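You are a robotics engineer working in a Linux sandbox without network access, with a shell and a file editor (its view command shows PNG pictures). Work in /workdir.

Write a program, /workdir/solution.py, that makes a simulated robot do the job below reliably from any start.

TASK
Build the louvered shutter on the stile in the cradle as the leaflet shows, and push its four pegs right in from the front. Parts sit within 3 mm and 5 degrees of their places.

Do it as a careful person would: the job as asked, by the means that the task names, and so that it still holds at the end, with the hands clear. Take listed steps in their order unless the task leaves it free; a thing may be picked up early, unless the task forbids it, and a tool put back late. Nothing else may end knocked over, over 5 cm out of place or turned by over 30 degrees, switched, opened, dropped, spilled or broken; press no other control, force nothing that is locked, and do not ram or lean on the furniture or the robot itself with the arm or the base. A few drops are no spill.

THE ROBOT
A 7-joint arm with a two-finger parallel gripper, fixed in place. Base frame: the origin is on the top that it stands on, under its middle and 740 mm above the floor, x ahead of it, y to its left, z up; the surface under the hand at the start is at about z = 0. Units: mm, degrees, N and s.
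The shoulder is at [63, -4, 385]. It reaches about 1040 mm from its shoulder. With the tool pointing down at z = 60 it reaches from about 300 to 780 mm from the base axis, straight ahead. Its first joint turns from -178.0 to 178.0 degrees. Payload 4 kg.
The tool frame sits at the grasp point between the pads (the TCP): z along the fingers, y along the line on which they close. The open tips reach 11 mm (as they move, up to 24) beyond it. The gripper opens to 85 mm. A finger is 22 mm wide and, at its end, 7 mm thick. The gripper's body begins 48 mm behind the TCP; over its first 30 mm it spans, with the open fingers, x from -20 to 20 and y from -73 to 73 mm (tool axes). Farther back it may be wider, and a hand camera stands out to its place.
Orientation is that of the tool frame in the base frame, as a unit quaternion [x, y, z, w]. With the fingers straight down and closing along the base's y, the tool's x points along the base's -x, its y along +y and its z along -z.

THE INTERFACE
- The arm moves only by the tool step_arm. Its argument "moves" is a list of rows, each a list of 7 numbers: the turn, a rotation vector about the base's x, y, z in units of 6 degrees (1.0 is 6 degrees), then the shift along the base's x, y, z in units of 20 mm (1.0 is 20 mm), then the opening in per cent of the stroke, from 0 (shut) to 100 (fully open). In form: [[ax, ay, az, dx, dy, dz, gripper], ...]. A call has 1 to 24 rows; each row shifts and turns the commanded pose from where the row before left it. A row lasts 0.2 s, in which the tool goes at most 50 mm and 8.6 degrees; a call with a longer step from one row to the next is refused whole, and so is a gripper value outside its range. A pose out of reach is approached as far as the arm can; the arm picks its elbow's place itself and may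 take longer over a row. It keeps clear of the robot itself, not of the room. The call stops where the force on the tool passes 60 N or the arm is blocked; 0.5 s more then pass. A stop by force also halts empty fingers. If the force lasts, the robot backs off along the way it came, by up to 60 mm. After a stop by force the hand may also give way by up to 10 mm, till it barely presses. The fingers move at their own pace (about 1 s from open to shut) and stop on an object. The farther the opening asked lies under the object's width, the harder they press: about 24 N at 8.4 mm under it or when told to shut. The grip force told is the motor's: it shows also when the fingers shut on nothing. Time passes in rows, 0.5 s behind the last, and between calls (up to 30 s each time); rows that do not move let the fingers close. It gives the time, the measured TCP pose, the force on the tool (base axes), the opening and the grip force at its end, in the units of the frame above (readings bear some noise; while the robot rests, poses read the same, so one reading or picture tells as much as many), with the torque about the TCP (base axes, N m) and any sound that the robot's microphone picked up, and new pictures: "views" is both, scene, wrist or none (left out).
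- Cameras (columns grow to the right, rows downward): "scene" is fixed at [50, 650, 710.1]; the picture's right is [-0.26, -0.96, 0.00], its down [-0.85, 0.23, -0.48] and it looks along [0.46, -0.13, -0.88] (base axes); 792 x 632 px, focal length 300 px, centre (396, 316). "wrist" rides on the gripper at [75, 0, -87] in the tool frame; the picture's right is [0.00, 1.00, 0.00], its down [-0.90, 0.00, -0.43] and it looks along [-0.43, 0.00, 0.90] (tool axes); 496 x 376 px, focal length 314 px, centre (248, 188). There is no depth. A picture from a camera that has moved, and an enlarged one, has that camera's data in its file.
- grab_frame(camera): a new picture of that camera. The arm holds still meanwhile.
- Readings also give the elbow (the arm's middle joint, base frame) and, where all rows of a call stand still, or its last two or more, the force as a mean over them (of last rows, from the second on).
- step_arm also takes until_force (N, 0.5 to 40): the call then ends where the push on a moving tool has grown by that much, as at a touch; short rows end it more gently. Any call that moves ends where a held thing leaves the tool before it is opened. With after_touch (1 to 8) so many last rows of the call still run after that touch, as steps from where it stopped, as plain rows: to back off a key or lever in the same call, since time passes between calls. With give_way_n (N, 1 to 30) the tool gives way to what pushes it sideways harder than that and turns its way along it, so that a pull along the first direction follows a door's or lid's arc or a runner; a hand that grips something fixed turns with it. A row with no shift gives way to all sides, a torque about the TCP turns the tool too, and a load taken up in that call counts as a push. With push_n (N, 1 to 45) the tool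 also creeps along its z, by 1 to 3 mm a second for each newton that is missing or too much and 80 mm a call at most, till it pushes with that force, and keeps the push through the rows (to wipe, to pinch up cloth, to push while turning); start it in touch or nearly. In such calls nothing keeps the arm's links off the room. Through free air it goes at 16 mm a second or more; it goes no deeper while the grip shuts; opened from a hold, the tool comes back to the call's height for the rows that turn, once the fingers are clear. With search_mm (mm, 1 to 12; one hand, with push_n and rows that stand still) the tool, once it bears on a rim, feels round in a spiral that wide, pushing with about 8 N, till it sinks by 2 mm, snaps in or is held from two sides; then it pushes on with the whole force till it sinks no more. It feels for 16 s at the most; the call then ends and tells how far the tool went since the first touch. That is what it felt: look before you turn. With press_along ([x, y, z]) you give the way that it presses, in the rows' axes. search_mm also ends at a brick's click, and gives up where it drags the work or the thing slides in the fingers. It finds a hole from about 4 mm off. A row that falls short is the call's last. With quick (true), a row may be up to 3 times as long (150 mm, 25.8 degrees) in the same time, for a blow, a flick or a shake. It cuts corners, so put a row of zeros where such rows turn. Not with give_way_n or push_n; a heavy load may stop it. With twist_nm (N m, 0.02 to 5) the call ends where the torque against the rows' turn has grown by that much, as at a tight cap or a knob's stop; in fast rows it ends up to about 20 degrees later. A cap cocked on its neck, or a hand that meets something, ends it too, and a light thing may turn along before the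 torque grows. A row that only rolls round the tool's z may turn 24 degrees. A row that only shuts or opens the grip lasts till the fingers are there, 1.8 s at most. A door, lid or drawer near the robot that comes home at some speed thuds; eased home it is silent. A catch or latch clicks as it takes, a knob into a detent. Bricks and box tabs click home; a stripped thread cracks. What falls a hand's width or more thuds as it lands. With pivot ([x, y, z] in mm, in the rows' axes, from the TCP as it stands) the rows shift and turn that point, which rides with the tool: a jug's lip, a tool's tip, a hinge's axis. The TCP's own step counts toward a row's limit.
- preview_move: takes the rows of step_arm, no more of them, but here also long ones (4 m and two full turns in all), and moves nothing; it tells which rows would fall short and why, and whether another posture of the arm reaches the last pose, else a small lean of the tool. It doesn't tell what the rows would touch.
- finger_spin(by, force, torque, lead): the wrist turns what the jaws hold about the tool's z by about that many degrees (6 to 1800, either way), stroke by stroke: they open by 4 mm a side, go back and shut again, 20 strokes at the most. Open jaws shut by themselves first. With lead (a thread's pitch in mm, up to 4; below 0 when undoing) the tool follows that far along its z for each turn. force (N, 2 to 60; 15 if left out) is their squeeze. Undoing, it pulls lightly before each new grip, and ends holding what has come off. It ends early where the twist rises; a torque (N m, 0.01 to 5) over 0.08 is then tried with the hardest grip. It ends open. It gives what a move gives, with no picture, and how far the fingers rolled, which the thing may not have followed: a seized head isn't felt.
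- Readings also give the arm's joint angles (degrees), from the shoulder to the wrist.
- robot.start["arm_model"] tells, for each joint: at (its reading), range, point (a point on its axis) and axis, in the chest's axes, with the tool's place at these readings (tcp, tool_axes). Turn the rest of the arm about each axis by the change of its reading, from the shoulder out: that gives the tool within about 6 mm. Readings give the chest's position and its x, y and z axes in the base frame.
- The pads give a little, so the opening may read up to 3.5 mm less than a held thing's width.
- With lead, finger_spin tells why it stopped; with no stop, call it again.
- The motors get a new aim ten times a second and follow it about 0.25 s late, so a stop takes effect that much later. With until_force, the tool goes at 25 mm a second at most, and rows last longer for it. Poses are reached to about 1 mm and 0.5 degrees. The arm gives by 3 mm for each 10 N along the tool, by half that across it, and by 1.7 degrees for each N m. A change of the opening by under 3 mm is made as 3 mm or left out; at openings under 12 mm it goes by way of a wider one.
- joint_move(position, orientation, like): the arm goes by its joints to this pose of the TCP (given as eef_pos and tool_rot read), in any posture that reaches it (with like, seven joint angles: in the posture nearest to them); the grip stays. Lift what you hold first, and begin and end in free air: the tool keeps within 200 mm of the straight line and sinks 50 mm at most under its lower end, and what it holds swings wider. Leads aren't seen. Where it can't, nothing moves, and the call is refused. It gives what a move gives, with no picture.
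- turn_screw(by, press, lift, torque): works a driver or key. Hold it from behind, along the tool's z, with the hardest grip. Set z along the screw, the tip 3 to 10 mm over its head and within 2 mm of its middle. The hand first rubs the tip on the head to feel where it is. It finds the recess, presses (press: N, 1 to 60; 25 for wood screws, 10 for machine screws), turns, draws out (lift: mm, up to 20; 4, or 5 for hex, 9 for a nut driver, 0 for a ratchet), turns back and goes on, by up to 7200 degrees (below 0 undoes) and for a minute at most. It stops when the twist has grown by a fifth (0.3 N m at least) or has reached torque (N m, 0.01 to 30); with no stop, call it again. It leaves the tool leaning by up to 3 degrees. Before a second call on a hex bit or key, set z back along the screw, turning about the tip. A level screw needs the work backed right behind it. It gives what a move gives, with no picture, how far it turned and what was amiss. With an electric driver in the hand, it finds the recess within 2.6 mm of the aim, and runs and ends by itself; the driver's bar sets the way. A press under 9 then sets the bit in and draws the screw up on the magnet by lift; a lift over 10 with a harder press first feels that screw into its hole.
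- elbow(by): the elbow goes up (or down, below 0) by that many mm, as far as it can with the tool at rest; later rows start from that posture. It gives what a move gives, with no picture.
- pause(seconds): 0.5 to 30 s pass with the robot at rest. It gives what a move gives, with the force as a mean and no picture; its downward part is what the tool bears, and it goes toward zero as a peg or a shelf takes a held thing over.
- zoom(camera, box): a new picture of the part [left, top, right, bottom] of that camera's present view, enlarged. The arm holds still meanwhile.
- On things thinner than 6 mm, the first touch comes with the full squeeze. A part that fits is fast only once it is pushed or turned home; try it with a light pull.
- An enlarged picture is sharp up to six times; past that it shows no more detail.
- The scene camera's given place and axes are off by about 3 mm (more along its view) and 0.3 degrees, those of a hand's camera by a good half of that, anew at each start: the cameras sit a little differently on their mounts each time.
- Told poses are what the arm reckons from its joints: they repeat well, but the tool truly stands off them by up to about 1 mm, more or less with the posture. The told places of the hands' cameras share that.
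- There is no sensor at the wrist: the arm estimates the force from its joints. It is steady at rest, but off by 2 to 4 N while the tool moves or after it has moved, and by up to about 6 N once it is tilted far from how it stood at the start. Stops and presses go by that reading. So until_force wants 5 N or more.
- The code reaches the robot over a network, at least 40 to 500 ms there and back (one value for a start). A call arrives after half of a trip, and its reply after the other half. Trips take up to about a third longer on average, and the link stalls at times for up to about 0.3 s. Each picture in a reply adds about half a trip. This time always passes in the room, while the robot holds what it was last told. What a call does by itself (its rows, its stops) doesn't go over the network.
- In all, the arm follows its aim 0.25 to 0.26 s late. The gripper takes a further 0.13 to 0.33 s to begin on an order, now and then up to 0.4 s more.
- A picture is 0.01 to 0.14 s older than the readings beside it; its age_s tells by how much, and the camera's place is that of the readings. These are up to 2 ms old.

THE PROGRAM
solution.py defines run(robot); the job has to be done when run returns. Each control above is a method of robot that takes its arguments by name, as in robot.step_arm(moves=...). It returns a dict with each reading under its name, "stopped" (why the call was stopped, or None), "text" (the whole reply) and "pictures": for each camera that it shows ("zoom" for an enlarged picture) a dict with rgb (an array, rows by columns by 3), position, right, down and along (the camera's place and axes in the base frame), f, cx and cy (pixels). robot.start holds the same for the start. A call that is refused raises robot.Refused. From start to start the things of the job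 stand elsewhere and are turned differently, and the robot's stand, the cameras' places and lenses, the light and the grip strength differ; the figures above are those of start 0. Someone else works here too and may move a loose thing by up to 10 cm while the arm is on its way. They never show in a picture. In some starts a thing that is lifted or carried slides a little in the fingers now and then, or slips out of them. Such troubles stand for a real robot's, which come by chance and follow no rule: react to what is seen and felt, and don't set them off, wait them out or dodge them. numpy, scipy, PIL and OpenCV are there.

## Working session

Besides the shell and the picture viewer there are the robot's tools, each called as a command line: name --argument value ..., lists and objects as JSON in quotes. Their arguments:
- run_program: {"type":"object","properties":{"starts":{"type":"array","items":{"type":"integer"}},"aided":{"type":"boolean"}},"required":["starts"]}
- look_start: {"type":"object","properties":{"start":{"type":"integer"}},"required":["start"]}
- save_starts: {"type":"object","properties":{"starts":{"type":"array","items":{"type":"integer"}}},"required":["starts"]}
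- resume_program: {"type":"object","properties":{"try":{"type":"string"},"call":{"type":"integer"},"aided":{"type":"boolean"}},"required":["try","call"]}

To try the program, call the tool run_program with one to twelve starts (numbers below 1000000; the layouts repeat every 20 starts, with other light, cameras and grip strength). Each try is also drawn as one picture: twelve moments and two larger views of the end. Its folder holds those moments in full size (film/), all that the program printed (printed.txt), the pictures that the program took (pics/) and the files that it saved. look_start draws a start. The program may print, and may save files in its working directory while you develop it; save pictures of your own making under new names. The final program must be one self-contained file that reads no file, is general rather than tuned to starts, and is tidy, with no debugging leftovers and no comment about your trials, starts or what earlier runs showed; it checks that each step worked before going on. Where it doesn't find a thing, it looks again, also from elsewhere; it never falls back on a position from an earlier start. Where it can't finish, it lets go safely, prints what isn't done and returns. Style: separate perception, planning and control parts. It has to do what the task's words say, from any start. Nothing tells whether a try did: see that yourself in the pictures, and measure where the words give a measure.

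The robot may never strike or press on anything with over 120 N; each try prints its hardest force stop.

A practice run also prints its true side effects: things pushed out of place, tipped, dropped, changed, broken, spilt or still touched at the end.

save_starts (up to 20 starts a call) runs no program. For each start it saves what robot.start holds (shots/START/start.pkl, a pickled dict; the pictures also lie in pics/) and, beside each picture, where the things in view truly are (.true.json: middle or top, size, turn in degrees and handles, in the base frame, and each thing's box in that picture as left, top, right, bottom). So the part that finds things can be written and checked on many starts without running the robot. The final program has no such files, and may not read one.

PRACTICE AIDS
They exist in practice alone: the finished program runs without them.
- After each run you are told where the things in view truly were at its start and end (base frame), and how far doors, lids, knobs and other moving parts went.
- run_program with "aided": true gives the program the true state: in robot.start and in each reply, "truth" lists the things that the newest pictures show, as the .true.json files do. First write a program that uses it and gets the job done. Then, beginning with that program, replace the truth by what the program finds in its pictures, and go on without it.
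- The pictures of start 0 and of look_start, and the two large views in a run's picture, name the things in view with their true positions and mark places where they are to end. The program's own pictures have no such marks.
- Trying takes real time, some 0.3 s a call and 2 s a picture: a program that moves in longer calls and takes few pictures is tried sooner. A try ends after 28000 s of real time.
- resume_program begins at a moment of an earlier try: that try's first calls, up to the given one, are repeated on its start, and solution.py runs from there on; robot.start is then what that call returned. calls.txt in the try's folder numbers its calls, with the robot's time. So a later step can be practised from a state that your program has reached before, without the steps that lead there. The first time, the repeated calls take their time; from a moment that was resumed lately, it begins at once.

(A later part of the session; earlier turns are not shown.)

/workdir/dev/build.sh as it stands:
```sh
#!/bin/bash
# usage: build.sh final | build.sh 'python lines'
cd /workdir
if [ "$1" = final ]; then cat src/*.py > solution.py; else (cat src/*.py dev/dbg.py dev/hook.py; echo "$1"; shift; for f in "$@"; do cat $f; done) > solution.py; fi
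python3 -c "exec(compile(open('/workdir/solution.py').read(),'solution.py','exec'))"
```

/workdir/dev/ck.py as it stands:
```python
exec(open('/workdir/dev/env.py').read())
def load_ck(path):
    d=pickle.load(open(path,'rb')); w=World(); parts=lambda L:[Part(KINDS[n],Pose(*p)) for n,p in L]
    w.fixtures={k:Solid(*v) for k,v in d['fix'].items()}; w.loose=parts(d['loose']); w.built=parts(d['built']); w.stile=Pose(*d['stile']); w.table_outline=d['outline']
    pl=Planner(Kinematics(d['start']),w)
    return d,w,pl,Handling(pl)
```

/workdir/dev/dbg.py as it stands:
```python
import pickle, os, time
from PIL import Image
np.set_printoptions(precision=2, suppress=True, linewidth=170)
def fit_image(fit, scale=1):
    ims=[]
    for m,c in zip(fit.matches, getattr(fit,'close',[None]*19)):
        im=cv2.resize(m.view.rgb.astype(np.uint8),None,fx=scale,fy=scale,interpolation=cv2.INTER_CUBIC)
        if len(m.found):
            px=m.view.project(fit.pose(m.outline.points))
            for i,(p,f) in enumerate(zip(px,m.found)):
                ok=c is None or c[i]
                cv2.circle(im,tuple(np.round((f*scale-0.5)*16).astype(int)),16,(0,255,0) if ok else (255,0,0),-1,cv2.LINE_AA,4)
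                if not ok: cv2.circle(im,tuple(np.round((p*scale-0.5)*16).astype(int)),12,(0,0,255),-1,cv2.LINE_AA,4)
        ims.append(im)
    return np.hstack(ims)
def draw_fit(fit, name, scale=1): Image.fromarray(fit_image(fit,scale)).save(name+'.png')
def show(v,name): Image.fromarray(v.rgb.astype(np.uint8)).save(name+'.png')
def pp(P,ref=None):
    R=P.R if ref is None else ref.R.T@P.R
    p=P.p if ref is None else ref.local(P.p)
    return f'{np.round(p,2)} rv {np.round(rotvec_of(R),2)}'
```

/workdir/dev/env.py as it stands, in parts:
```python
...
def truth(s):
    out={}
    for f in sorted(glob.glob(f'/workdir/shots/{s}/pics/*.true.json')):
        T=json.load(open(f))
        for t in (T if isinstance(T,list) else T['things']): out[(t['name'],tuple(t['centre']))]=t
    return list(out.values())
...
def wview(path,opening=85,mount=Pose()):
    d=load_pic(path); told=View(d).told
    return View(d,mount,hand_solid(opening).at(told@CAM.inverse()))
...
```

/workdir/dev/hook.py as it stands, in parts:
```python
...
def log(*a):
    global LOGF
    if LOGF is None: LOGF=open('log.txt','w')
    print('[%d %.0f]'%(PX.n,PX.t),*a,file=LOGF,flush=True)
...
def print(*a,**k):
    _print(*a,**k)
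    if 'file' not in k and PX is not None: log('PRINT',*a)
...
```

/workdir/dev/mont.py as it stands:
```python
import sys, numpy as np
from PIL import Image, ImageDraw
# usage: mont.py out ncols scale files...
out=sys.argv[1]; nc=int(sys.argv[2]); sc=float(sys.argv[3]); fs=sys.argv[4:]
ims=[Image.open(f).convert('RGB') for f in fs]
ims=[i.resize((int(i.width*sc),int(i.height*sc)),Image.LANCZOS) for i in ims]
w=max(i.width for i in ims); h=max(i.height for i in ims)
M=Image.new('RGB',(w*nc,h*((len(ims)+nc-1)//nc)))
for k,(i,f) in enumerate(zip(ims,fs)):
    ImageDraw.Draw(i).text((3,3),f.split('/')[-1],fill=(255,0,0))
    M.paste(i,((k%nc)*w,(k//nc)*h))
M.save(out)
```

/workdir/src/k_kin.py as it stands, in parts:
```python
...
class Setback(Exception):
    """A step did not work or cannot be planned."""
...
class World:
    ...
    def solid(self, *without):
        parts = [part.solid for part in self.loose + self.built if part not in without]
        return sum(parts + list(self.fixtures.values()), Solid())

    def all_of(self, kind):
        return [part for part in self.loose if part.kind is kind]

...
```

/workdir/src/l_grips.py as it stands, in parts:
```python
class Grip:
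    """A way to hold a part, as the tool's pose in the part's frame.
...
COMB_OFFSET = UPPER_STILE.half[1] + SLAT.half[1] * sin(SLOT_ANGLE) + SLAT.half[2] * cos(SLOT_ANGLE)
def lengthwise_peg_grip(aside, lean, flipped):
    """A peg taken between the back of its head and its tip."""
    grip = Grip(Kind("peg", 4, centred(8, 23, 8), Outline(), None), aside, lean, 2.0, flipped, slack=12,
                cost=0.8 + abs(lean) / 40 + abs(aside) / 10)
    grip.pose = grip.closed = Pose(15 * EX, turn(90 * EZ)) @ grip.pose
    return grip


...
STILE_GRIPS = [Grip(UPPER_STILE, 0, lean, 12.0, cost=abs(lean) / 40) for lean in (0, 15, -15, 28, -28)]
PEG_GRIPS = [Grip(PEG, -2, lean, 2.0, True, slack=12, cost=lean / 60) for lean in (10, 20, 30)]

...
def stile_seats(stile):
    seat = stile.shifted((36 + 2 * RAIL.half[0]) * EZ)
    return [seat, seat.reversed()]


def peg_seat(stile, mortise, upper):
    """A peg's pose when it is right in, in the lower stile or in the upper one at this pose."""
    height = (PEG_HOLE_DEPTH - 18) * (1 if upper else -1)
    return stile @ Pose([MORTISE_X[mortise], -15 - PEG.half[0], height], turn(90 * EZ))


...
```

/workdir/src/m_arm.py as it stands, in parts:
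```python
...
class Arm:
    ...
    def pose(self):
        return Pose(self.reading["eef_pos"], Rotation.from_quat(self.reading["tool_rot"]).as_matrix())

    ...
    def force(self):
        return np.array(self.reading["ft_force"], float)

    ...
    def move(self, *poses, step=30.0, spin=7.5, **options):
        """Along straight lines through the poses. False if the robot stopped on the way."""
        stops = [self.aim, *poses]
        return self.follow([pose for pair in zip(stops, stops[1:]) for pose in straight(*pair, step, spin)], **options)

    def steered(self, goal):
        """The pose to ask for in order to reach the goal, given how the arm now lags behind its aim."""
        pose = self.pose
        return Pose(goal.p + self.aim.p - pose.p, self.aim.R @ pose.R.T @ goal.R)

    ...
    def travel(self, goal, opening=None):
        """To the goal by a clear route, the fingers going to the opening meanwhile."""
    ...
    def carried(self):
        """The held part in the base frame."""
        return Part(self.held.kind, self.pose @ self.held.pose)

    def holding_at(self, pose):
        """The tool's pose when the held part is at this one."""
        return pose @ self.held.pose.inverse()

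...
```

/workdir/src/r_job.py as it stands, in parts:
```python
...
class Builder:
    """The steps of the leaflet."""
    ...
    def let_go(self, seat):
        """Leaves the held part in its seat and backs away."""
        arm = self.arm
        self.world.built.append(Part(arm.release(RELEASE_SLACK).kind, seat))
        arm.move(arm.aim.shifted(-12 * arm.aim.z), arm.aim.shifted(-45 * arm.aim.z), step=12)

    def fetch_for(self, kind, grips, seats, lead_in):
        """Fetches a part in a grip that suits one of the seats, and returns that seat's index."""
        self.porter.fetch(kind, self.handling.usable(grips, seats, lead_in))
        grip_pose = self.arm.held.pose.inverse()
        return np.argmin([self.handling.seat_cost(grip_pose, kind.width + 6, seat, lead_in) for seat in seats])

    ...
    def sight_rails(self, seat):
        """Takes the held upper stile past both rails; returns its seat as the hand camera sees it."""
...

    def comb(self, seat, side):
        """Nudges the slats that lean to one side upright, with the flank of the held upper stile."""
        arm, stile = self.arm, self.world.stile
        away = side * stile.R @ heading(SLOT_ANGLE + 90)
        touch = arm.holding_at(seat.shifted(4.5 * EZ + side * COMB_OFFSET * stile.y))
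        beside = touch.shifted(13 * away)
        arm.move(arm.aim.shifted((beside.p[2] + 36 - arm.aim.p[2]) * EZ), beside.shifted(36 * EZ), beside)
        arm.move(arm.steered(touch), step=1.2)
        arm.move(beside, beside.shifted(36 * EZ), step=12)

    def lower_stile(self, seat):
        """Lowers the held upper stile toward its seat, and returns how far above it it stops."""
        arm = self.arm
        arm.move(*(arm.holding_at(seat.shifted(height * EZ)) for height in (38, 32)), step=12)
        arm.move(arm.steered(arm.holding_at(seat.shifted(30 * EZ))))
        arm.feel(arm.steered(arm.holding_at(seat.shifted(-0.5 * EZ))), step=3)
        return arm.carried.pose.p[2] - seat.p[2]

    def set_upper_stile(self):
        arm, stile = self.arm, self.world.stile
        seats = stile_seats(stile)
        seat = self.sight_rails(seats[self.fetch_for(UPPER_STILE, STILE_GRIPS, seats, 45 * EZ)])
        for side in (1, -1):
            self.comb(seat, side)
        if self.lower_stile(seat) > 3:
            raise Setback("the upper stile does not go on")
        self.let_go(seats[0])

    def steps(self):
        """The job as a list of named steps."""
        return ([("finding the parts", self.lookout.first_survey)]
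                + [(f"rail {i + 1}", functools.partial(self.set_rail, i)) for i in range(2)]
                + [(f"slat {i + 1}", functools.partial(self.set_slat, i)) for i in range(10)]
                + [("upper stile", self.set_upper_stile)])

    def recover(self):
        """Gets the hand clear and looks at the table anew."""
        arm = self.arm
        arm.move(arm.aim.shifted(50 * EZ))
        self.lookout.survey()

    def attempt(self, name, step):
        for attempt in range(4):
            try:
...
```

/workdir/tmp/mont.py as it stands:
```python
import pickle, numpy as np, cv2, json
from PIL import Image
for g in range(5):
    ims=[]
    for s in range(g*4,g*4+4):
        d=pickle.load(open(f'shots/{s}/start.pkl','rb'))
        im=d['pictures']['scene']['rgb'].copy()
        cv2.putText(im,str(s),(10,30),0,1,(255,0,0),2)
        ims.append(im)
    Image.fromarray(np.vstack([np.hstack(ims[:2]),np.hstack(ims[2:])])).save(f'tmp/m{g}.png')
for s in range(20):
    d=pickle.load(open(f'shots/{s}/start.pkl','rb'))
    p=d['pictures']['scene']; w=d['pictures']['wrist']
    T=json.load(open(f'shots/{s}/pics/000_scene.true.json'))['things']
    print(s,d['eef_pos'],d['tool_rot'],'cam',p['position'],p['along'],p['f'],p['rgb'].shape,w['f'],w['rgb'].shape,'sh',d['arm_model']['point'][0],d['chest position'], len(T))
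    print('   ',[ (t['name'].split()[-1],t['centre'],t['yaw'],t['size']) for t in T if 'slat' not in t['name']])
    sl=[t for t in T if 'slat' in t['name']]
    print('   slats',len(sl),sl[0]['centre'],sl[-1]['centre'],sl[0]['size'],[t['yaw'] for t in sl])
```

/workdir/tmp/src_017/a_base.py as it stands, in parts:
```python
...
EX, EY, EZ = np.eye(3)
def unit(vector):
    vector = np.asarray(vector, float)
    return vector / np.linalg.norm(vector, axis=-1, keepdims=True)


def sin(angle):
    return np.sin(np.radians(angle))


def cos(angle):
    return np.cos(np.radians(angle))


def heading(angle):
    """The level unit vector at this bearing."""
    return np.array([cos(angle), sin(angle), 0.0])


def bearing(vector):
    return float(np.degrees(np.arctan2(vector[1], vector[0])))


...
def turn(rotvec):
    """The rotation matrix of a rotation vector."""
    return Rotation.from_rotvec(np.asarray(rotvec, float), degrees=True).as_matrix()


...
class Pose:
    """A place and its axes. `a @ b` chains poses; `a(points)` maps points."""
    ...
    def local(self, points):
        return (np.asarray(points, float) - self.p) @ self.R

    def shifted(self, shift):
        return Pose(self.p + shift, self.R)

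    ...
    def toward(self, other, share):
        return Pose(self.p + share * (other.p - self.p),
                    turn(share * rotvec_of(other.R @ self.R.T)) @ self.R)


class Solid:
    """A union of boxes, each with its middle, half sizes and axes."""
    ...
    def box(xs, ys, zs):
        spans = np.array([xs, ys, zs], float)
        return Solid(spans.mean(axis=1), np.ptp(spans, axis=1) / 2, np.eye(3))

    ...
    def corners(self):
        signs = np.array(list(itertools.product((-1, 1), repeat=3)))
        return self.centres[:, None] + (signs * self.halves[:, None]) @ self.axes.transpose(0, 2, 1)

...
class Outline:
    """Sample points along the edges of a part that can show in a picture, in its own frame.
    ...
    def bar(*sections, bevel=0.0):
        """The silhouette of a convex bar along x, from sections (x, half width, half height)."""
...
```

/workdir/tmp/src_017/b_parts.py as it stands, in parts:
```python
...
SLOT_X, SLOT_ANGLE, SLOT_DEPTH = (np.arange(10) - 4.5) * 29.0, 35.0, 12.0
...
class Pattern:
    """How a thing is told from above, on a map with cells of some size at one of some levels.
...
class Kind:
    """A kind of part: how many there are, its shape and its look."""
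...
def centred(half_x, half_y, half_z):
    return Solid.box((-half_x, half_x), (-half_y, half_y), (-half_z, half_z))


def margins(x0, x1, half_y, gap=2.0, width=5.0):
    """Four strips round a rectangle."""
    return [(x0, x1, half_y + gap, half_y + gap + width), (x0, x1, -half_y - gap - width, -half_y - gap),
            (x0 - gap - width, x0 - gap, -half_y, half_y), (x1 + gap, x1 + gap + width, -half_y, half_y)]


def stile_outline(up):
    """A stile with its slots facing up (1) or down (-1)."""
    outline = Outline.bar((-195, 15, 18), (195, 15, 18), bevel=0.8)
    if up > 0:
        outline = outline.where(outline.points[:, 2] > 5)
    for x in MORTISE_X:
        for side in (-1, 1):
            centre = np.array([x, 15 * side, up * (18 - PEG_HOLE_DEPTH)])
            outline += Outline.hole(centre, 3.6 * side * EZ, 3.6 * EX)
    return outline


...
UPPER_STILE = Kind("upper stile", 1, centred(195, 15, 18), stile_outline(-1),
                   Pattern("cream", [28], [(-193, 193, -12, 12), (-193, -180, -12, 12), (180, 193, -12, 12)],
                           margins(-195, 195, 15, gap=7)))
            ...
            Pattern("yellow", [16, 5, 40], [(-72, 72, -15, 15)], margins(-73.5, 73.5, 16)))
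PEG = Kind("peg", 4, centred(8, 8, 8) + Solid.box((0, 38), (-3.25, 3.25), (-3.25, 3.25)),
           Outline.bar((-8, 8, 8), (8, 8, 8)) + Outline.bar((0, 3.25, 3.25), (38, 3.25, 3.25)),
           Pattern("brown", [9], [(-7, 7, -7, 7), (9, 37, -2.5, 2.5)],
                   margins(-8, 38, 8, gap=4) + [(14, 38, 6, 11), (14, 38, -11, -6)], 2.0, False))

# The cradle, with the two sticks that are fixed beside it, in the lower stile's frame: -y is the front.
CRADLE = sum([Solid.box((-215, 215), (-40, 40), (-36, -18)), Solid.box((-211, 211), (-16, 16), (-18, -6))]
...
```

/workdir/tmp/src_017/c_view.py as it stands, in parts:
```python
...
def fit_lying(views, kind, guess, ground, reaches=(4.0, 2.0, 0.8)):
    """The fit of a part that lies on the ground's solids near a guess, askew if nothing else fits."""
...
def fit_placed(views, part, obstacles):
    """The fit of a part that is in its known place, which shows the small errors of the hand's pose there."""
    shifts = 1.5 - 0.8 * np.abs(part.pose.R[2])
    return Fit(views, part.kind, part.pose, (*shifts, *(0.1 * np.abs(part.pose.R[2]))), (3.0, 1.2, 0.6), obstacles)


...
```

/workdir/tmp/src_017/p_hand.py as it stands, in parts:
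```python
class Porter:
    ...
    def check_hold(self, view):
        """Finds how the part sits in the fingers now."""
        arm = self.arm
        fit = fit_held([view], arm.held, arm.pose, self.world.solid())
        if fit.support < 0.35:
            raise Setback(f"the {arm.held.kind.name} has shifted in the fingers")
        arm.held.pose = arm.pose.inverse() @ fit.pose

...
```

View /workdir/tmp/m.png

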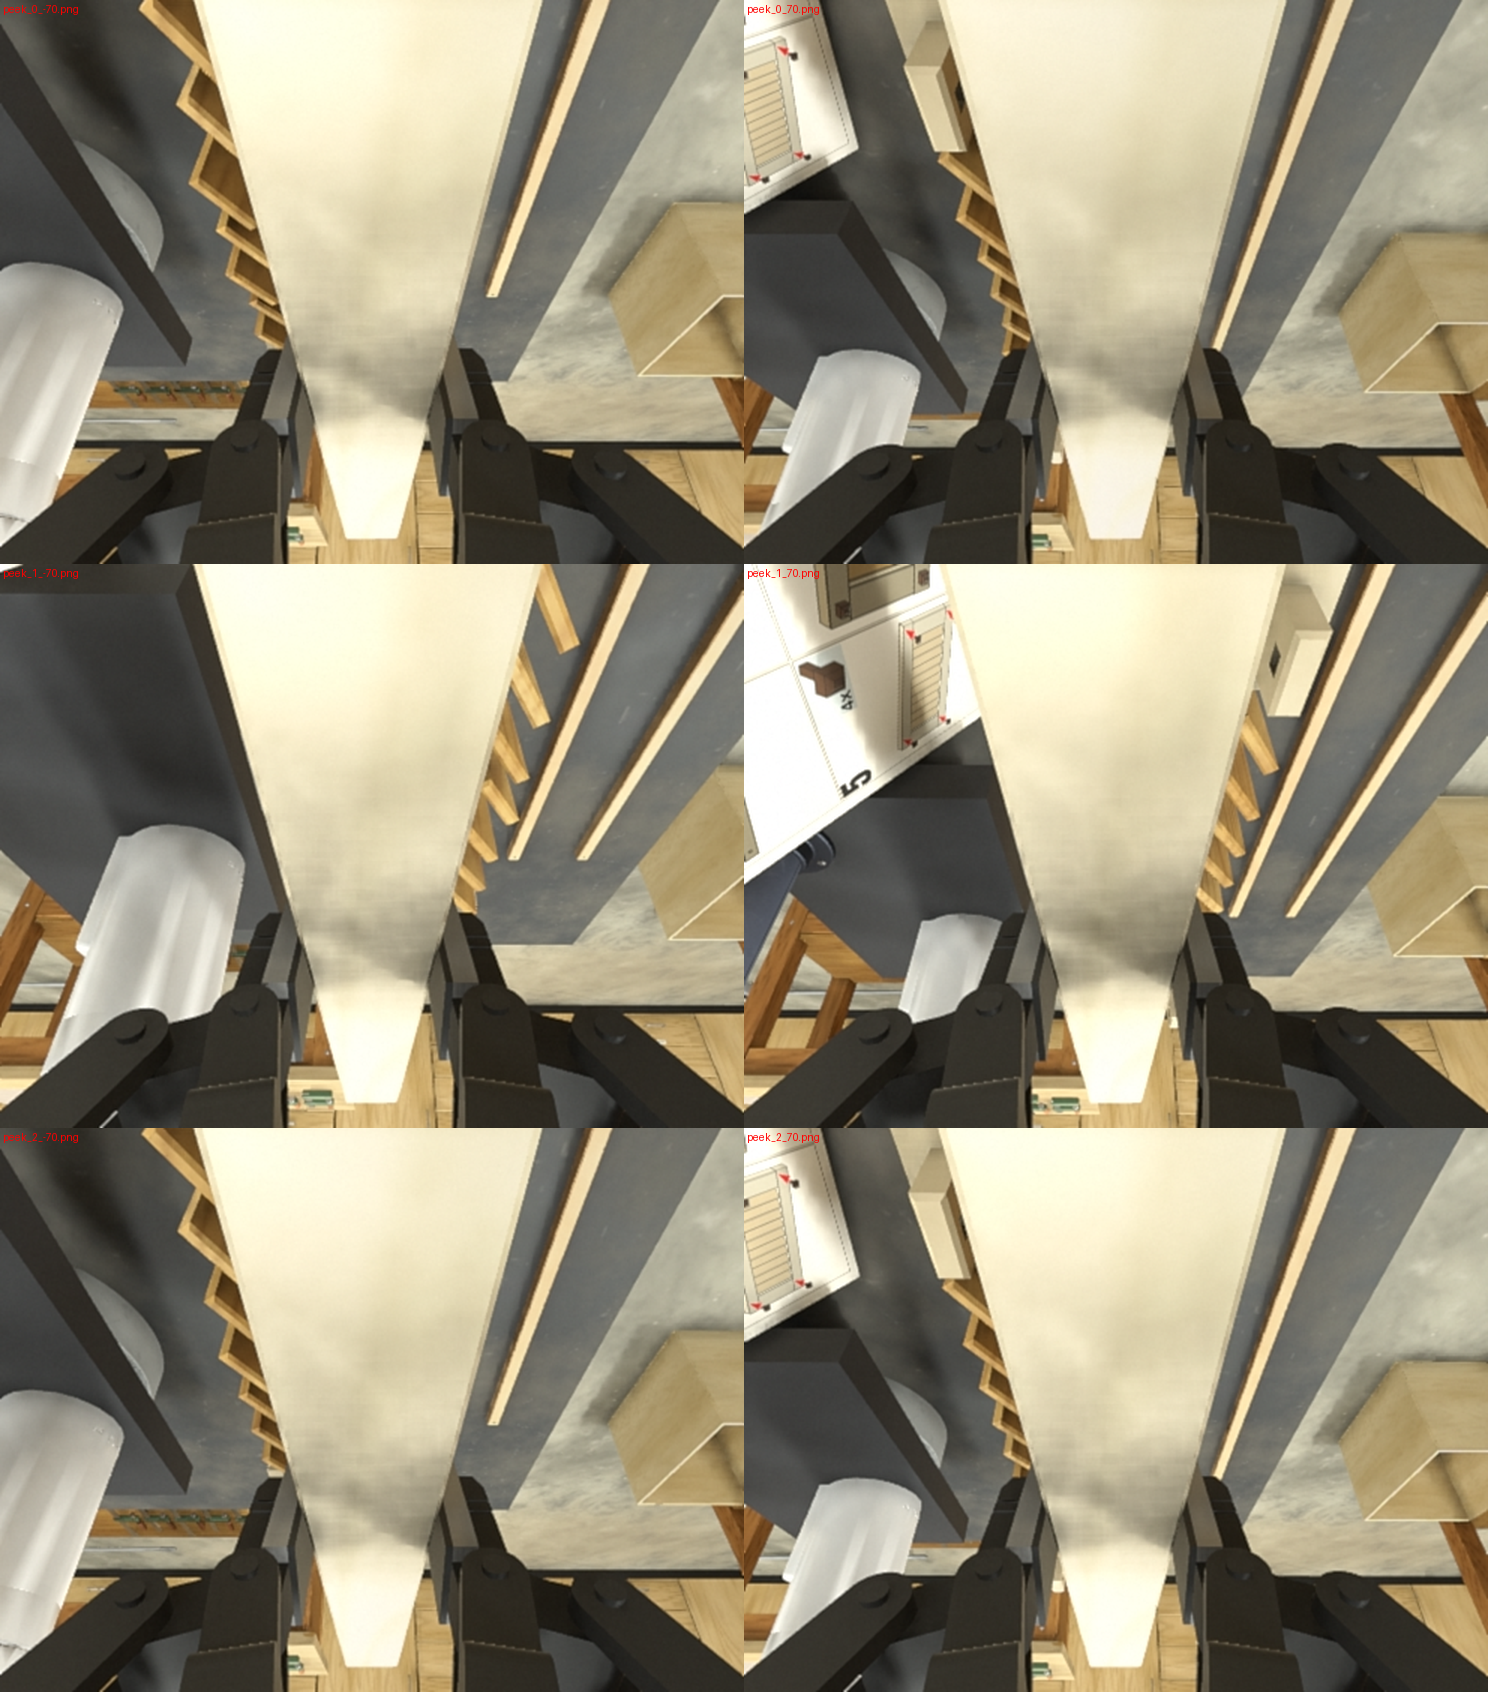

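```bash
cd /workdir && python3 - <<'EOF'
import re
p='src/r_job.py'; s=open(p).read()
a=s.index('    def comb(self, seat, side):'); b=s.index('    def lower_stile(self, seat):')
s=s[:a]+'''    def comb(self, seat, side, beyond):
        """Sweeps the slats' tops from one side to upright and beyond, with the flank of the held upper stile."""
        arm, stile = self.arm, self.world.stile
        away = side * stile.R @ heading(SLOT_ANGLE + 90)
        touch = arm.holding_at(seat.shifted(4.5 * EZ + side * COMB_OFFSET * stile.y))
        beside = touch.shifted(13 * away)
        arm.move(arm.aim.shifted((beside.p[2] + 36 - arm.aim.p[2]) * EZ), beside.shifted(36 * EZ), beside)
        arm.move(arm.steered(touch.shifted(-beyond * away)), step=1.2)
        arm.move(beside, beside.shifted(36 * EZ), step=12)

'''+s[b:]
a=s.index('    def set_upper_stile(self):'); b=s.index('    def steps(self):')
s=s[:a]+'''    def set_upper_stile(self):
        arm, stile = self.arm, self.world.stile
        seats = stile_seats(stile)
        seat = self.sight_rails(seats[self.fetch_for(UPPER_STILE, STILE_GRIPS, seats, 45 * EZ)])
        self.comb(seat, -1, 7.5)
        self.comb(seat, 1, 0.0)
        if self.lower_stile(seat) > 3:
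            raise Setback("the upper stile does not go on")
        self.let_go(seats[0])

    def start_peg(self, stile, mortise):
        """Fetches a peg and slides it most of the way into a hole of a stile."""
        arm, upper = self.arm, stile.kind is UPPER_STILE
        seat = peg_seat(stile.pose, mortise, upper)
        self.fetch_for(PEG, PEG_GRIPS, [seat.shifted(-8 * seat.x)], -36 * seat.x)
        arm.travel(arm.holding_at(seat.shifted(-44 * seat.x)))
        view = arm.view(np.vstack([arm.carried.solid.corners().reshape(-1, 3), seat([[8, 25, 22], [8, -25, -20]])]))
        self.porter.check_hold(view)
        fit = fit_placed([view], stile, self.world.solid(stile) + arm.carried.solid)
        seat = peg_seat(fit.pose, mortise, upper)
        arm.move(arm.holding_at(seat.shifted(-36 * seat.x)), step=8)
        arm.move(arm.steered(arm.holding_at(seat.shifted(-34 * seat.x))))
        return seat

'''+s[b:]
open(p,'w').write(s)
EOF
cat > tmp/t_comb.py <<'EOF'
Builder.attempt=lambda s,name,step: (step(),True)[1]
def AFTER(b):
    arm=b.arm
    for stile,m in ((b.world.built[0],0),):
        seat=b.start_peg(stile,m)
        pts=np.vstack([arm.carried.solid.corners().reshape(-1, 3), seat([[8, 25, 22], [8, -25, -20]])])
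        show(arm.view(pts),'peg_near')
        goal=arm.steered(arm.holding_at(seat.shifted(-6*seat.x)))
        start=arm.aim
        for k in range(1,15):
            arm.move(start.toward(goal,k/14))
            log('peg',k,seat.local(arm.carried.pose.p).round(1),'F',(arm.force@seat.R).round(1))
            if arm.force@seat.x<-12: break
        show(arm.view(pts),'peg_in')
EOF
dev/build.sh "VERB=True; RESUME=('/workdir/runs/017_start0/ck_end.pkl','upper stile')" tmp/t_comb.py
```

```text
(no output)
```

resume_program --try "017_start0" --call 317

```text
start 0: the program ran to its end; ended at 789 s after 61 calls; force stops 0; side effects: shutter peg1 is still touched; picture: runs/020_start0/film.png
truly, at the start (base frame, mm): upper shutter stile middle [213.0, -181.0, 18.0], turned -170.0 degrees; tenoned shutter rail middle [408.0, 538.0, 15.0], turned 112.0 degrees; tenoned shutter rail middle [399.0, 676.0, 15.0], turned 77.0 degrees; louver slat middle [396.0, -91.0, 15.0], turned 93.0 degrees; louver slat middle [429.0, -23.0, 15.0], turned 88.0 degrees; louver slat middle [418.0, 30.0, 15.0], turned 90.0 degrees; louver slat middle [420.0, 95.0, 15.0], turned 90.0 degrees; louver slat middle [396.0, 146.0, 15.0], turned 90.0 degrees; louver slat middle [399.0, 209.0, 15.0], turned 86.0 degrees; louver slat middle [410.0, 265.0, 15.0], turned 88.0 degrees; louver slat middle [405.0, 337.0, 15.0], turned 93.0 degrees; louver slat middle [418.0, 390.0, 15.0], turned 92.0 degrees; louver slat middle [418.0, 450.0, 15.0], turned 89.0 degrees; square walnut peg middle [277.0, 477.0, 8.0], turned -82.0 degrees; square walnut peg middle [253.0, 550.0, 8.0], turned 103.0 degrees; square walnut peg middle [236.0, 638.0, 8.0], turned 85.0 degrees
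truly, at the end (base frame, mm): upper shutter stile middle [264.0, 210.0, 196.0], turned -90.0 degrees; tenoned shutter rail middle [264.0, 38.0, 116.0], turned 90.0 degrees; tenoned shutter rail middle [264.0, 382.0, 116.0], turned -90.0 degrees; louver slat middle [265.0, 311.0, 116.0], turned -55.0 degrees; louver slat middle [265.0, 224.0, 116.0], turned -55.0 degrees; louver slat middle [264.0, 254.0, 116.0], turned -55.0 degrees; louver slat middle [265.0, 195.0, 116.0], turned -55.0 degrees; louver slat middle [264.0, 283.0, 116.0], turned -55.0 degrees; louver slat middle [265.0, 166.0, 116.0], turned -55.0 degrees; louver slat middle [265.0, 137.0, 116.0], turned 125.0 degrees; louver slat middle [265.0, 108.0, 116.0], turned 125.0 degrees; louver slat middle [265.0, 79.0, 116.0], turned -55.0 degrees; square walnut peg middle [277.0, 477.0, 8.0], turned -82.0 degrees; square walnut peg middle [285.0, 38.0, 38.0], turned 90.0 degrees; square walnut peg middle [236.0, 638.0, 8.0], turned 85.0 degrees; square walnut peg middle [135.0, 726.0, 8.0], turned 58.0 degrees
calls 378 time 788.6
```

```bash
cd /workdir/runs/020_start0 && grep -v ' jm ' log.txt | cut -c1-200; ls *.jpg; python3 ../../dev/mont.py /workdir/tmp/m.png 2 1.5 f3*held_peg.jpg f3*built_lower.jpg peg_near.png peg_in.png
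```

```text
[317 678] ===== upper stile
[320 688] travel [  14. -247.  153.] err [ 0.5 -0.3 -0.4] q [-100   29    1  132   -1   30    2]
[323 694] travel [ 399. -144.  157.] err [ 0.1  0.  -0.1] q [-23  30   0 125   0  20   0]
[326 700] travel [ 217. -181.   77.] err [ 0.4 -0.   0.3] q [-27  48   0 127  33  31   6]
[327 700] fit lying upper stile [0.72 0.75 0.  ] rv [ 0.    0.   -0.04] sup 0.98 n 413
[328 703] feel 0.1 err [ 0.3 -0.5  0.3] F [ 1.2 -1.1  1.2] T [0.06, -0.12, -0.01]
[329 705] opening 0 -> 30.0 grip 23.5
[331 711] travel [314.  69. 258.] err [ 0.7  0.5 -0.3] q [ 39  20  -2 123  25  59  32]
[332 711] fit held upper stile [-0.16  1.   -0.57] rv [-0.43  0.25 -0.  ] sup 0.95 n 113
[332 711] fit built rail [-0.66 -0.22 -0.2 ] rv [-0.01  0.    0.  ] sup 0.90 n 70
[334 714] fit held upper stile [0.98 0.26 1.57] rv [ 0.07 -0.48 -0.06] sup 0.99 n 118
[334 714] fit built rail [-0.7   0.52 -0.25] rv [0.02 0.   0.  ] sup 0.94 n 90
[343 737] feel 1.6 err [ 0.6 -0.   1.6] F [ 0.2 -2.   2.4] T [0.33, -0.08, 0.04]
[344 739] opening 35.0 -> 34.8 grip 0.0
[349 750] travel [272. 555.  78.] err [-0.1  0.1 -0.2] q [ 58  77  -1  38 -20  88 -40]
[350 750] fit lying peg [ 1.23 -0.52  0.  ] rv [ 0.   0.  -0.4] sup 0.73 n 66
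[351 753] feel 0.2 err [ 0.2 -0.   0. ] F [1.  0.  2.5] T [0.03, -0.01, -0.08]
[352 755] opening 0 -> 16.0 grip 24.0
[359 769] travel [340.  38.  58.] err [ 0.9 -0.4 -0.3] q [  4  55  -1 108  -2  47  -3]
[360 769] fit held peg [ 4.41 -0.54 -1.41] rv [-0.09 -1.25 -0.25] sup 0.95 n 40
[360 769] fit built lower stile [ 0.23  1.99 -0.44] rv [ 0.   -0.   -0.03] sup 1.00 n 14
[364 774] peg 1 [-32.8  -0.3  -0.4] F [-1.  -1.4  1.4]
[365 775] peg 2 [-30.3   0.2  -0.3] F [-0.6 -2.1 -0.2]
[366 776] peg 3 [-27.8  -0.6  -0.2] F [-0.4  0.3  3.4]
[367 778] peg 4 [-26.7  -0.8  -0.2] F [ 0.3 -0.8  2.7]
[368 779] peg 5 [-24.8  -0.3  -0.3] F [-1.  -1.1  5. ]
[369 780] peg 6 [-22.6   0.   -0.3] F [0.4 1.4 3.4]
[370 781] peg 7 [-20.9  -0.5  -0.3] F [-0.5  0.6  0.9]
[371 782] peg 8 [-18.8   0.   -0.4] F [-0.6 -1.4  1.4]
[372 783] peg 9 [-17.1  -0.6  -0.4] F [-2.  -0.6 -1.5]
[373 784] peg 10 [-14.3  -0.1  -0.5] F [-1.  -1.2  2.2]
[374 785] peg 11 [-13.2  -0.4  -0.3] F [-2.7  1.1 -2.3]
[375 786] peg 12 [-10.2  -0.3  -0.3] F [ 0.3 -1.6  0.5]
[376 788] peg 13 [-8.6 -0.5 -0.3] F [-1.   2.   0.6]
[377 789] peg 14 [-6.3 -0.2 -0.5] F [-0.5 -1.5 -1.7]
[378 789] PRINT calls 378 time 788.6
f327_lying_upper.jpg
f332_built_rail.jpg
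f332_held_upper.jpg
f334_built_rail.jpg
f334_held_upper.jpg
f350_lying_peg.jpg
f360_built_lower.jpg
f360_held_peg.jpg
```

View /workdir/tmp/m.png

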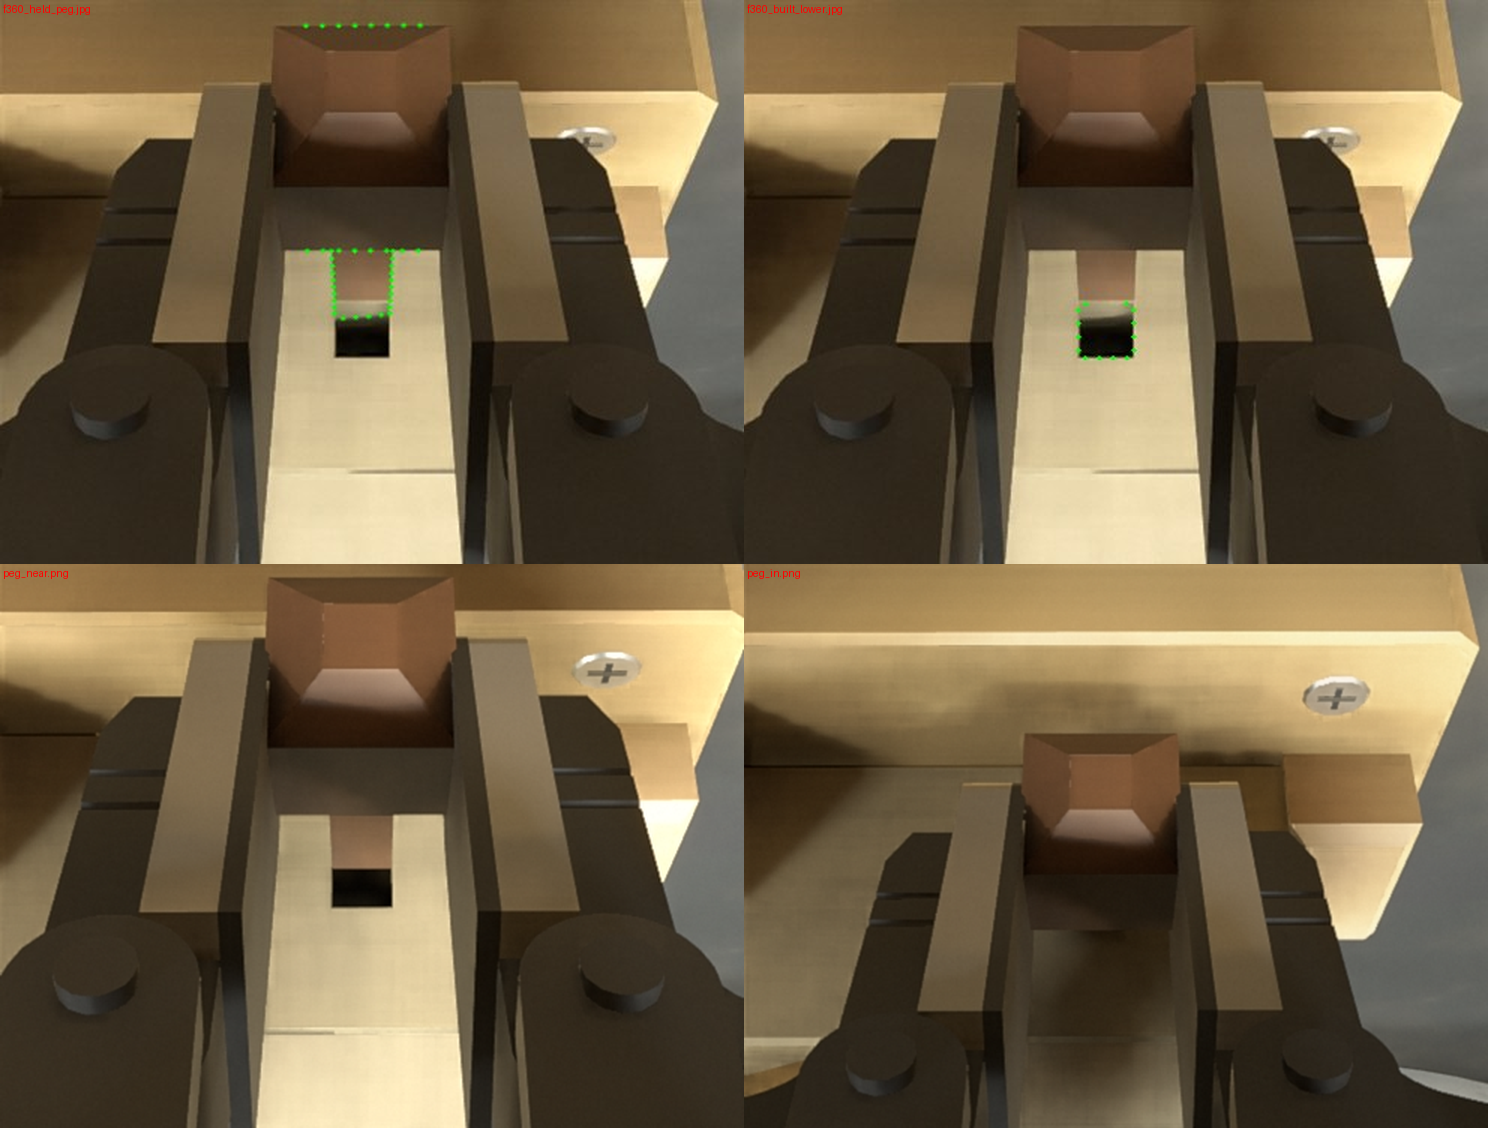

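```bash
cd /workdir && cat > tmp/e.py <<'EOF'
exec(open('/workdir/dev/env.py').read())
for t in truth(0):
    if 'peg' in t['name']: print(t)
EOF
python3 tmp/e.py; ls runs/020_start0/pics | tail -20; python3 - <<'EOF'
from PIL import Image
import glob
im=Image.open('/workdir/runs/020_start0/f350_lying_peg.jpg'); print(im.size)
f=sorted(glob.glob('/workdir/runs/020_start0/pics/*wrist.png')); print(f)
EOF
```

```text
{'name': 'square walnut peg', 'centre': [277.0, 477.0, 8.0], 'size': [16.0, 46.0, 16.0], 'yaw': -82.0, 'tilt': 0, 'foot_top_z': [0.0, 16.0], 'box': [384, 0, 394, 28]}
{'name': 'square walnut peg', 'centre': [253.0, 550.0, 8.0], 'size': [16.0, 46.0, 16.0], 'yaw': 103.0, 'tilt': 0, 'foot_top_z': [0.0, 16.0]}
{'name': 'square walnut peg', 'centre': [236.0, 638.0, 8.0], 'size': [16.0, 46.0, 16.0], 'yaw': 85.0, 'tilt': 0, 'foot_top_z': [0.0, 16.0]}
371_wrist.json
371_wrist.png
374_wrist.json
374_wrist.png
377_wrist.json
377_wrist.png
382_wrist.json
382_wrist.png
385_wrist.json
385_wrist.png
402_wrist.json
402_wrist.png
412_zoom.json
412_zoom.png
415_zoom.json
415_zoom.png
430_zoom.json
430_zoom.png
(496, 376)
['/workdir/runs/020_start0/pics/371_wrist.png', '/workdir/runs/020_start0/pics/374_wrist.png', '/workdir/runs/020_start0/pics/377_wrist.png', '/workdir/runs/020_start0/pics/382_wrist.png', '/workdir/runs/020_start0/pics/385_wrist.png', '/workdir/runs/020_start0/pics/402_wrist.png']
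```

```bash
cd /workdir && python3 - <<'EOF'
from PIL import Image
a=Image.open('/workdir/runs/020_start0/pics/402_wrist.png').crop((188,130,308,280)).resize((720,900),Image.BICUBIC)
b=Image.open('/workdir/runs/020_start0/f350_lying_peg.jpg').crop((188,130,308,280)).resize((720,900),Image.BICUBIC)
m=Image.new('RGB',(1440,900)); m.paste(a,(0,0)); m.paste(b,(720,0)); m.save('tmp/m.png')
EOF
```

```text
(no output)
```

View /workdir/tmp/m.png

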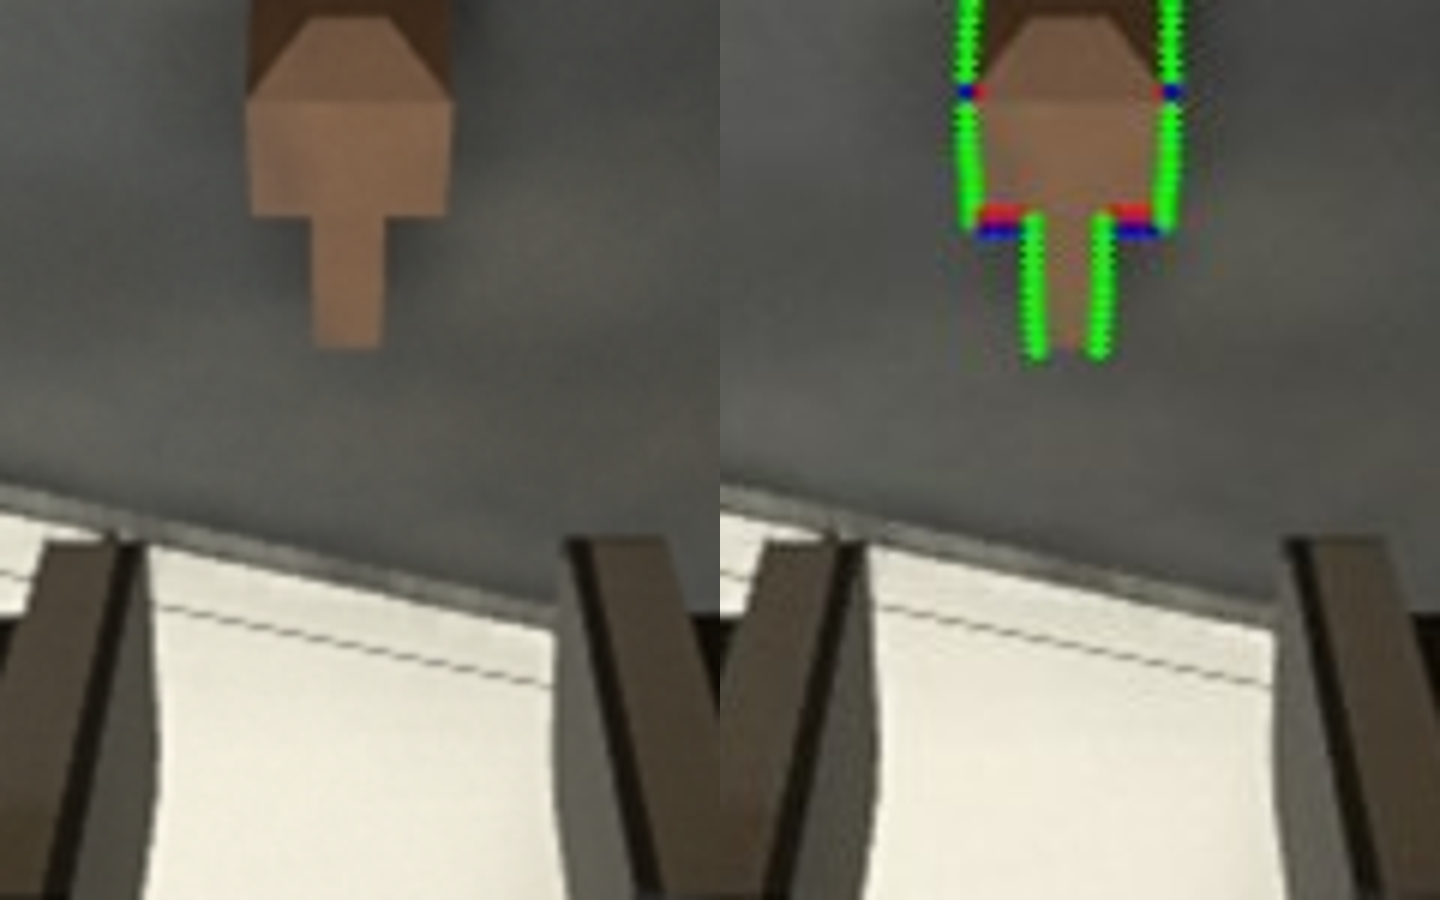

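```bash
cd /workdir && cat > tmp/e.py <<'EOF'
exec(open('/workdir/dev/ck.py').read())
d,w,pl,h=load_ck('runs/020_start0/ck_end.pkl')
v=wview('runs/020_start0/pics/402_wrist.png',28,Pose(*d['mount']))
def bp(v,px,z):
    r=v.camera.R@np.append((np.array(px)-v.centre)/v.f,1); return v.camera.p+r*(z-v.camera.p[2])/r[2]
f=lambda x,y:(188+x/6,130+y/6)
A=[bp(v,f(*p),16) for p in ((247,100),(453,100),(252,215),(447,215))]
c=(A[2]+A[3])/2; ax=unit(c-(A[0]+A[1])/2); ay=unit(A[1]-A[0])
print('w',np.linalg.norm(A[0]-A[1]),np.linalg.norm(A[2]-A[3]),'len',np.linalg.norm(c-(A[0]+A[1])/2))
for name,pts,z in (('tip',((315,348),(380,348)),11.25),('fr',((308,17),(388,17)),11.2)):
    P=[bp(v,f(*p),z) for p in pts]; print(name,[((p-c)@ax).round(2) for p in P],np.linalg.norm(P[0]-P[1]))
print(v.camera.p-c)
EOF
python3 tmp/e.py
```

```text
w 16.01212579093704 16.377848982419792 len 14.32135341364772
tip [np.float64(26.66), np.float64(26.65)] 6.309189388833383
fr [np.float64(-18.49), np.float64(-18.51)] 6.187266454768553
[120.79  29.12  98.86]
```

```bash
cd /workdir && python3 - <<'EOF'
p='src/b_parts.py'; s=open(p).read()
a=s.index('PEG = Kind('); b=s.index('# The cradle, with')
s=s[:a]+'''PEG = Kind("peg", 4, centred(7, 8, 8) + Solid.box((0, 35), (-3, 3), (-3, 3)) + Solid.box((-11, 0), (-3, 3), (-3, 3)),
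           Outline.bar((-11, 3, 3), (-7, 8, 8), (7, 8, 8)) + Outline.bar((0, 3, 3), (33.5, 3, 3), (35, 1.5, 1.5)),
           Pattern("brown", [9], [(-8, 6, -7, 7), (8, 34, -2.5, 2.5)],
                   margins(-11, 35, 8, gap=4) + [(13, 35, 6, 11), (13, 35, -11, -6)], 2.0, False))

'''+s[b:]
open(p,'w').write(s)
p='src/l_grips.py'; s=open(p).read()
s=s.replace('Pose(15 * EX, turn(90 * EZ))','Pose(12 * EX, turn(90 * EZ))')
s=s.replace('PEG_GRIPS = [Grip(PEG, -2, lean,','PEG_GRIPS = [Grip(PEG, 5.5 - 11 * (cos(lean) + sin(lean)), lean,')
open(p,'w').write(s)
EOF
cat > tmp/e.py <<'EOF'
exec(open('/workdir/dev/ck.py').read())
d,w,pl,h=load_ck('runs/020_start0/ck_end.pkl'); print(d['n'])
m=Pose(*d['mount'])
v=wview('runs/020_start0/pics/402_wrist.png',28,m)
peg=min(w.all_of(PEG),key=lambda p:np.linalg.norm(p.pose.p-[253,550,8]))
f=fit_lying([v],PEG,peg.pose,w.solid(peg)); print(f.support,f.count,f.pose(12*EX),bearing(f.pose.x)); draw_fit(f,'tmp/a',3)
z=wview('runs/020_start0/pics/412_zoom.png',16,m)
D=z.camera.local(w.stile([-172,-15,1]))[2]; print(D,z.f, 36.7*D/z.f)
row=z.rgb[228].mean(axis=1); print(np.round(row[218:228]),np.round(row[255:265]))
EOF
python3 tmp/e.py
```

```text
345
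0.9186046511627907 79 [251.39 550.86   8.  ] -166.74546253860382
173.15690746973448 922.4 6.889482333195204
[172. 168. 167. 170. 156.  90.  24.   5.   8.  10.] [  5.   4.   2.   7.  93. 179. 190. 183. 184. 184.]
```

```bash
cd /workdir && sed -i 's/Outline.hole(centre, 3.6 \* side \* EZ, 3.6 \* EX)/Outline.hole(centre, 3.45 * side * EZ, 3.45 * EX)/' src/b_parts.py && python3 - <<'EOF'
p='src/r_job.py'; s=open(p).read()
a=s.index('        self.fetch_for(PEG, PEG_GRIPS'); b=s.index('    def steps(self):')
s=s[:a]+'''        self.fetch_for(PEG, PEG_GRIPS, [seat.shifted(-3 * seat.x)], -50 * seat.x)
        arm.travel(arm.holding_at(seat.shifted(-52 * seat.x)))
        view = arm.view(np.vstack([arm.carried.solid.corners().reshape(-1, 3), seat([[7, 25, 22], [7, -25, -20]])]))
        self.porter.check_hold(view)
        fit = fit_placed([view], stile, self.world.solid(stile) + arm.carried.solid)
        seat = peg_seat(fit.pose, mortise, upper)
        arm.move(arm.holding_at(seat.shifted(-35 * seat.x)), step=8)
        arm.move(arm.steered(arm.holding_at(seat.shifted(-32 * seat.x))))
        return seat

'''+s[b:]
open(p,'w').write(s)
EOF
cat > tmp/t_comb.py <<'EOF'
Builder.attempt=lambda s,name,step: (step(),True)[1]
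_steps=Builder.steps
Builder.steps=lambda s:_steps(s)+[('pegs',lambda:None)]
def AFTER(b):
    arm=b.arm; L,U=b.world.built[0],b.world.built[-1]
    for i,(stile,m) in enumerate(((L,0),(L,1),(U,0),(U,1))):
        seat=b.start_peg(stile,m)
        pts=lambda: np.vstack([arm.carried.solid.corners().reshape(-1, 3), seat([[7, 25, 22], [7, -25, -20]])])
        show(arm.view(pts()),'peg%d_near'%i)
        goal=arm.steered(arm.holding_at(seat))
        for x in (-26,-20,-14,-10,-7,-5,-3,-1.5,0,1.5,3):
            arm.move(goal.shifted(x*seat.x),step=2)
            log('peg',x,seat.local(arm.carried.pose.p).round(1),'F',(arm.force@seat.R).round(1))
            if arm.force@seat.x<-12: break
        show(arm.view(pts()),'peg%d_in'%i)
        b.let_go(seat)
        show(arm.view(seat([[7, 25, 22], [-11, -25, -20]])),'peg%d_left'%i)
EOF
dev/build.sh "VERB=True; RESUME=('/workdir/runs/020_start0/ck_end.pkl','pegs')" tmp/t_comb.py
```

```text
(no output)
```

resume_program --try "020_start0" --call 345

```text
start 0: the program ran to its end; ended at 970 s after 136 calls; force stops 0; side effects: none; picture: runs/021_start0/film.png
truly, at the start (base frame, mm): upper shutter stile middle [213.0, -181.0, 18.0], turned -170.0 degrees; tenoned shutter rail middle [408.0, 538.0, 15.0], turned 112.0 degrees; tenoned shutter rail middle [399.0, 676.0, 15.0], turned 77.0 degrees; louver slat middle [396.0, -91.0, 15.0], turned 93.0 degrees; louver slat middle [429.0, -23.0, 15.0], turned 88.0 degrees; louver slat middle [418.0, 30.0, 15.0], turned 90.0 degrees; louver slat middle [420.0, 95.0, 15.0], turned 90.0 degrees; louver slat middle [396.0, 146.0, 15.0], turned 90.0 degrees; louver slat middle [399.0, 209.0, 15.0], turned 86.0 degrees; louver slat middle [410.0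, 265.0, 15.0], turned 88.0 degrees; louver slat middle [405.0, 337.0, 15.0], turned 93.0 degrees; louver slat middle [418.0, 390.0, 15.0], turned 92.0 degrees; louver slat middle [418.0, 450.0, 15.0], turned 89.0 degrees; square walnut peg middle [277.0, 477.0, 8.0], turned -82.0 degrees; square walnut peg middle [253.0, 550.0, 8.0], turned 103.0 degrees; square walnut peg middle [236.0, 638.0, 8.0], turned 85.0 degrees
truly, at the end (base frame, mm): upper shutter stile middle [265.0, 209.0, 196.0], turned -90.0 degrees; tenoned shutter rail middle [265.0, 37.0, 116.0], turned 90.0 degrees; tenoned shutter rail middle [265.0, 382.0, 116.0], turned -90.0 degrees; louver slat middle [265.0, 311.0, 116.0], turned -55.0 degrees; louver slat middle [265.0, 224.0, 116.0], turned -55.0 degrees; louver slat middle [265.0, 253.0, 116.0], turned -55.0 degrees; louver slat middle [265.0, 195.0, 116.0], turned -55.0 degrees; louver slat middle [265.0, 282.0, 116.0], turned -55.0 degrees; louver slat middle [265.0, 166.0, 116.0], turned -55.0 degrees; louver slat middle [265.0, 340.0, 116.0], turned 125.0 degrees; louver slat middle [265.0, 137.0, 116.0], turned 125.0 degrees; louver slat middle [265.0, 108.0, 116.0], turned 125.0 degrees; louver slat middle [265.0, 79.0, 116.0], turned -55.0 degrees; square walnut peg middle [284.0, 382.0, 195.0], turned 90.0 degrees; square walnut peg middle [276.0, 38.0, 195.0], turned 90.0 degrees; square walnut peg middle [276.0, 382.0, 37.0], turned 90.0 degrees
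calls 481 time 969.1
```

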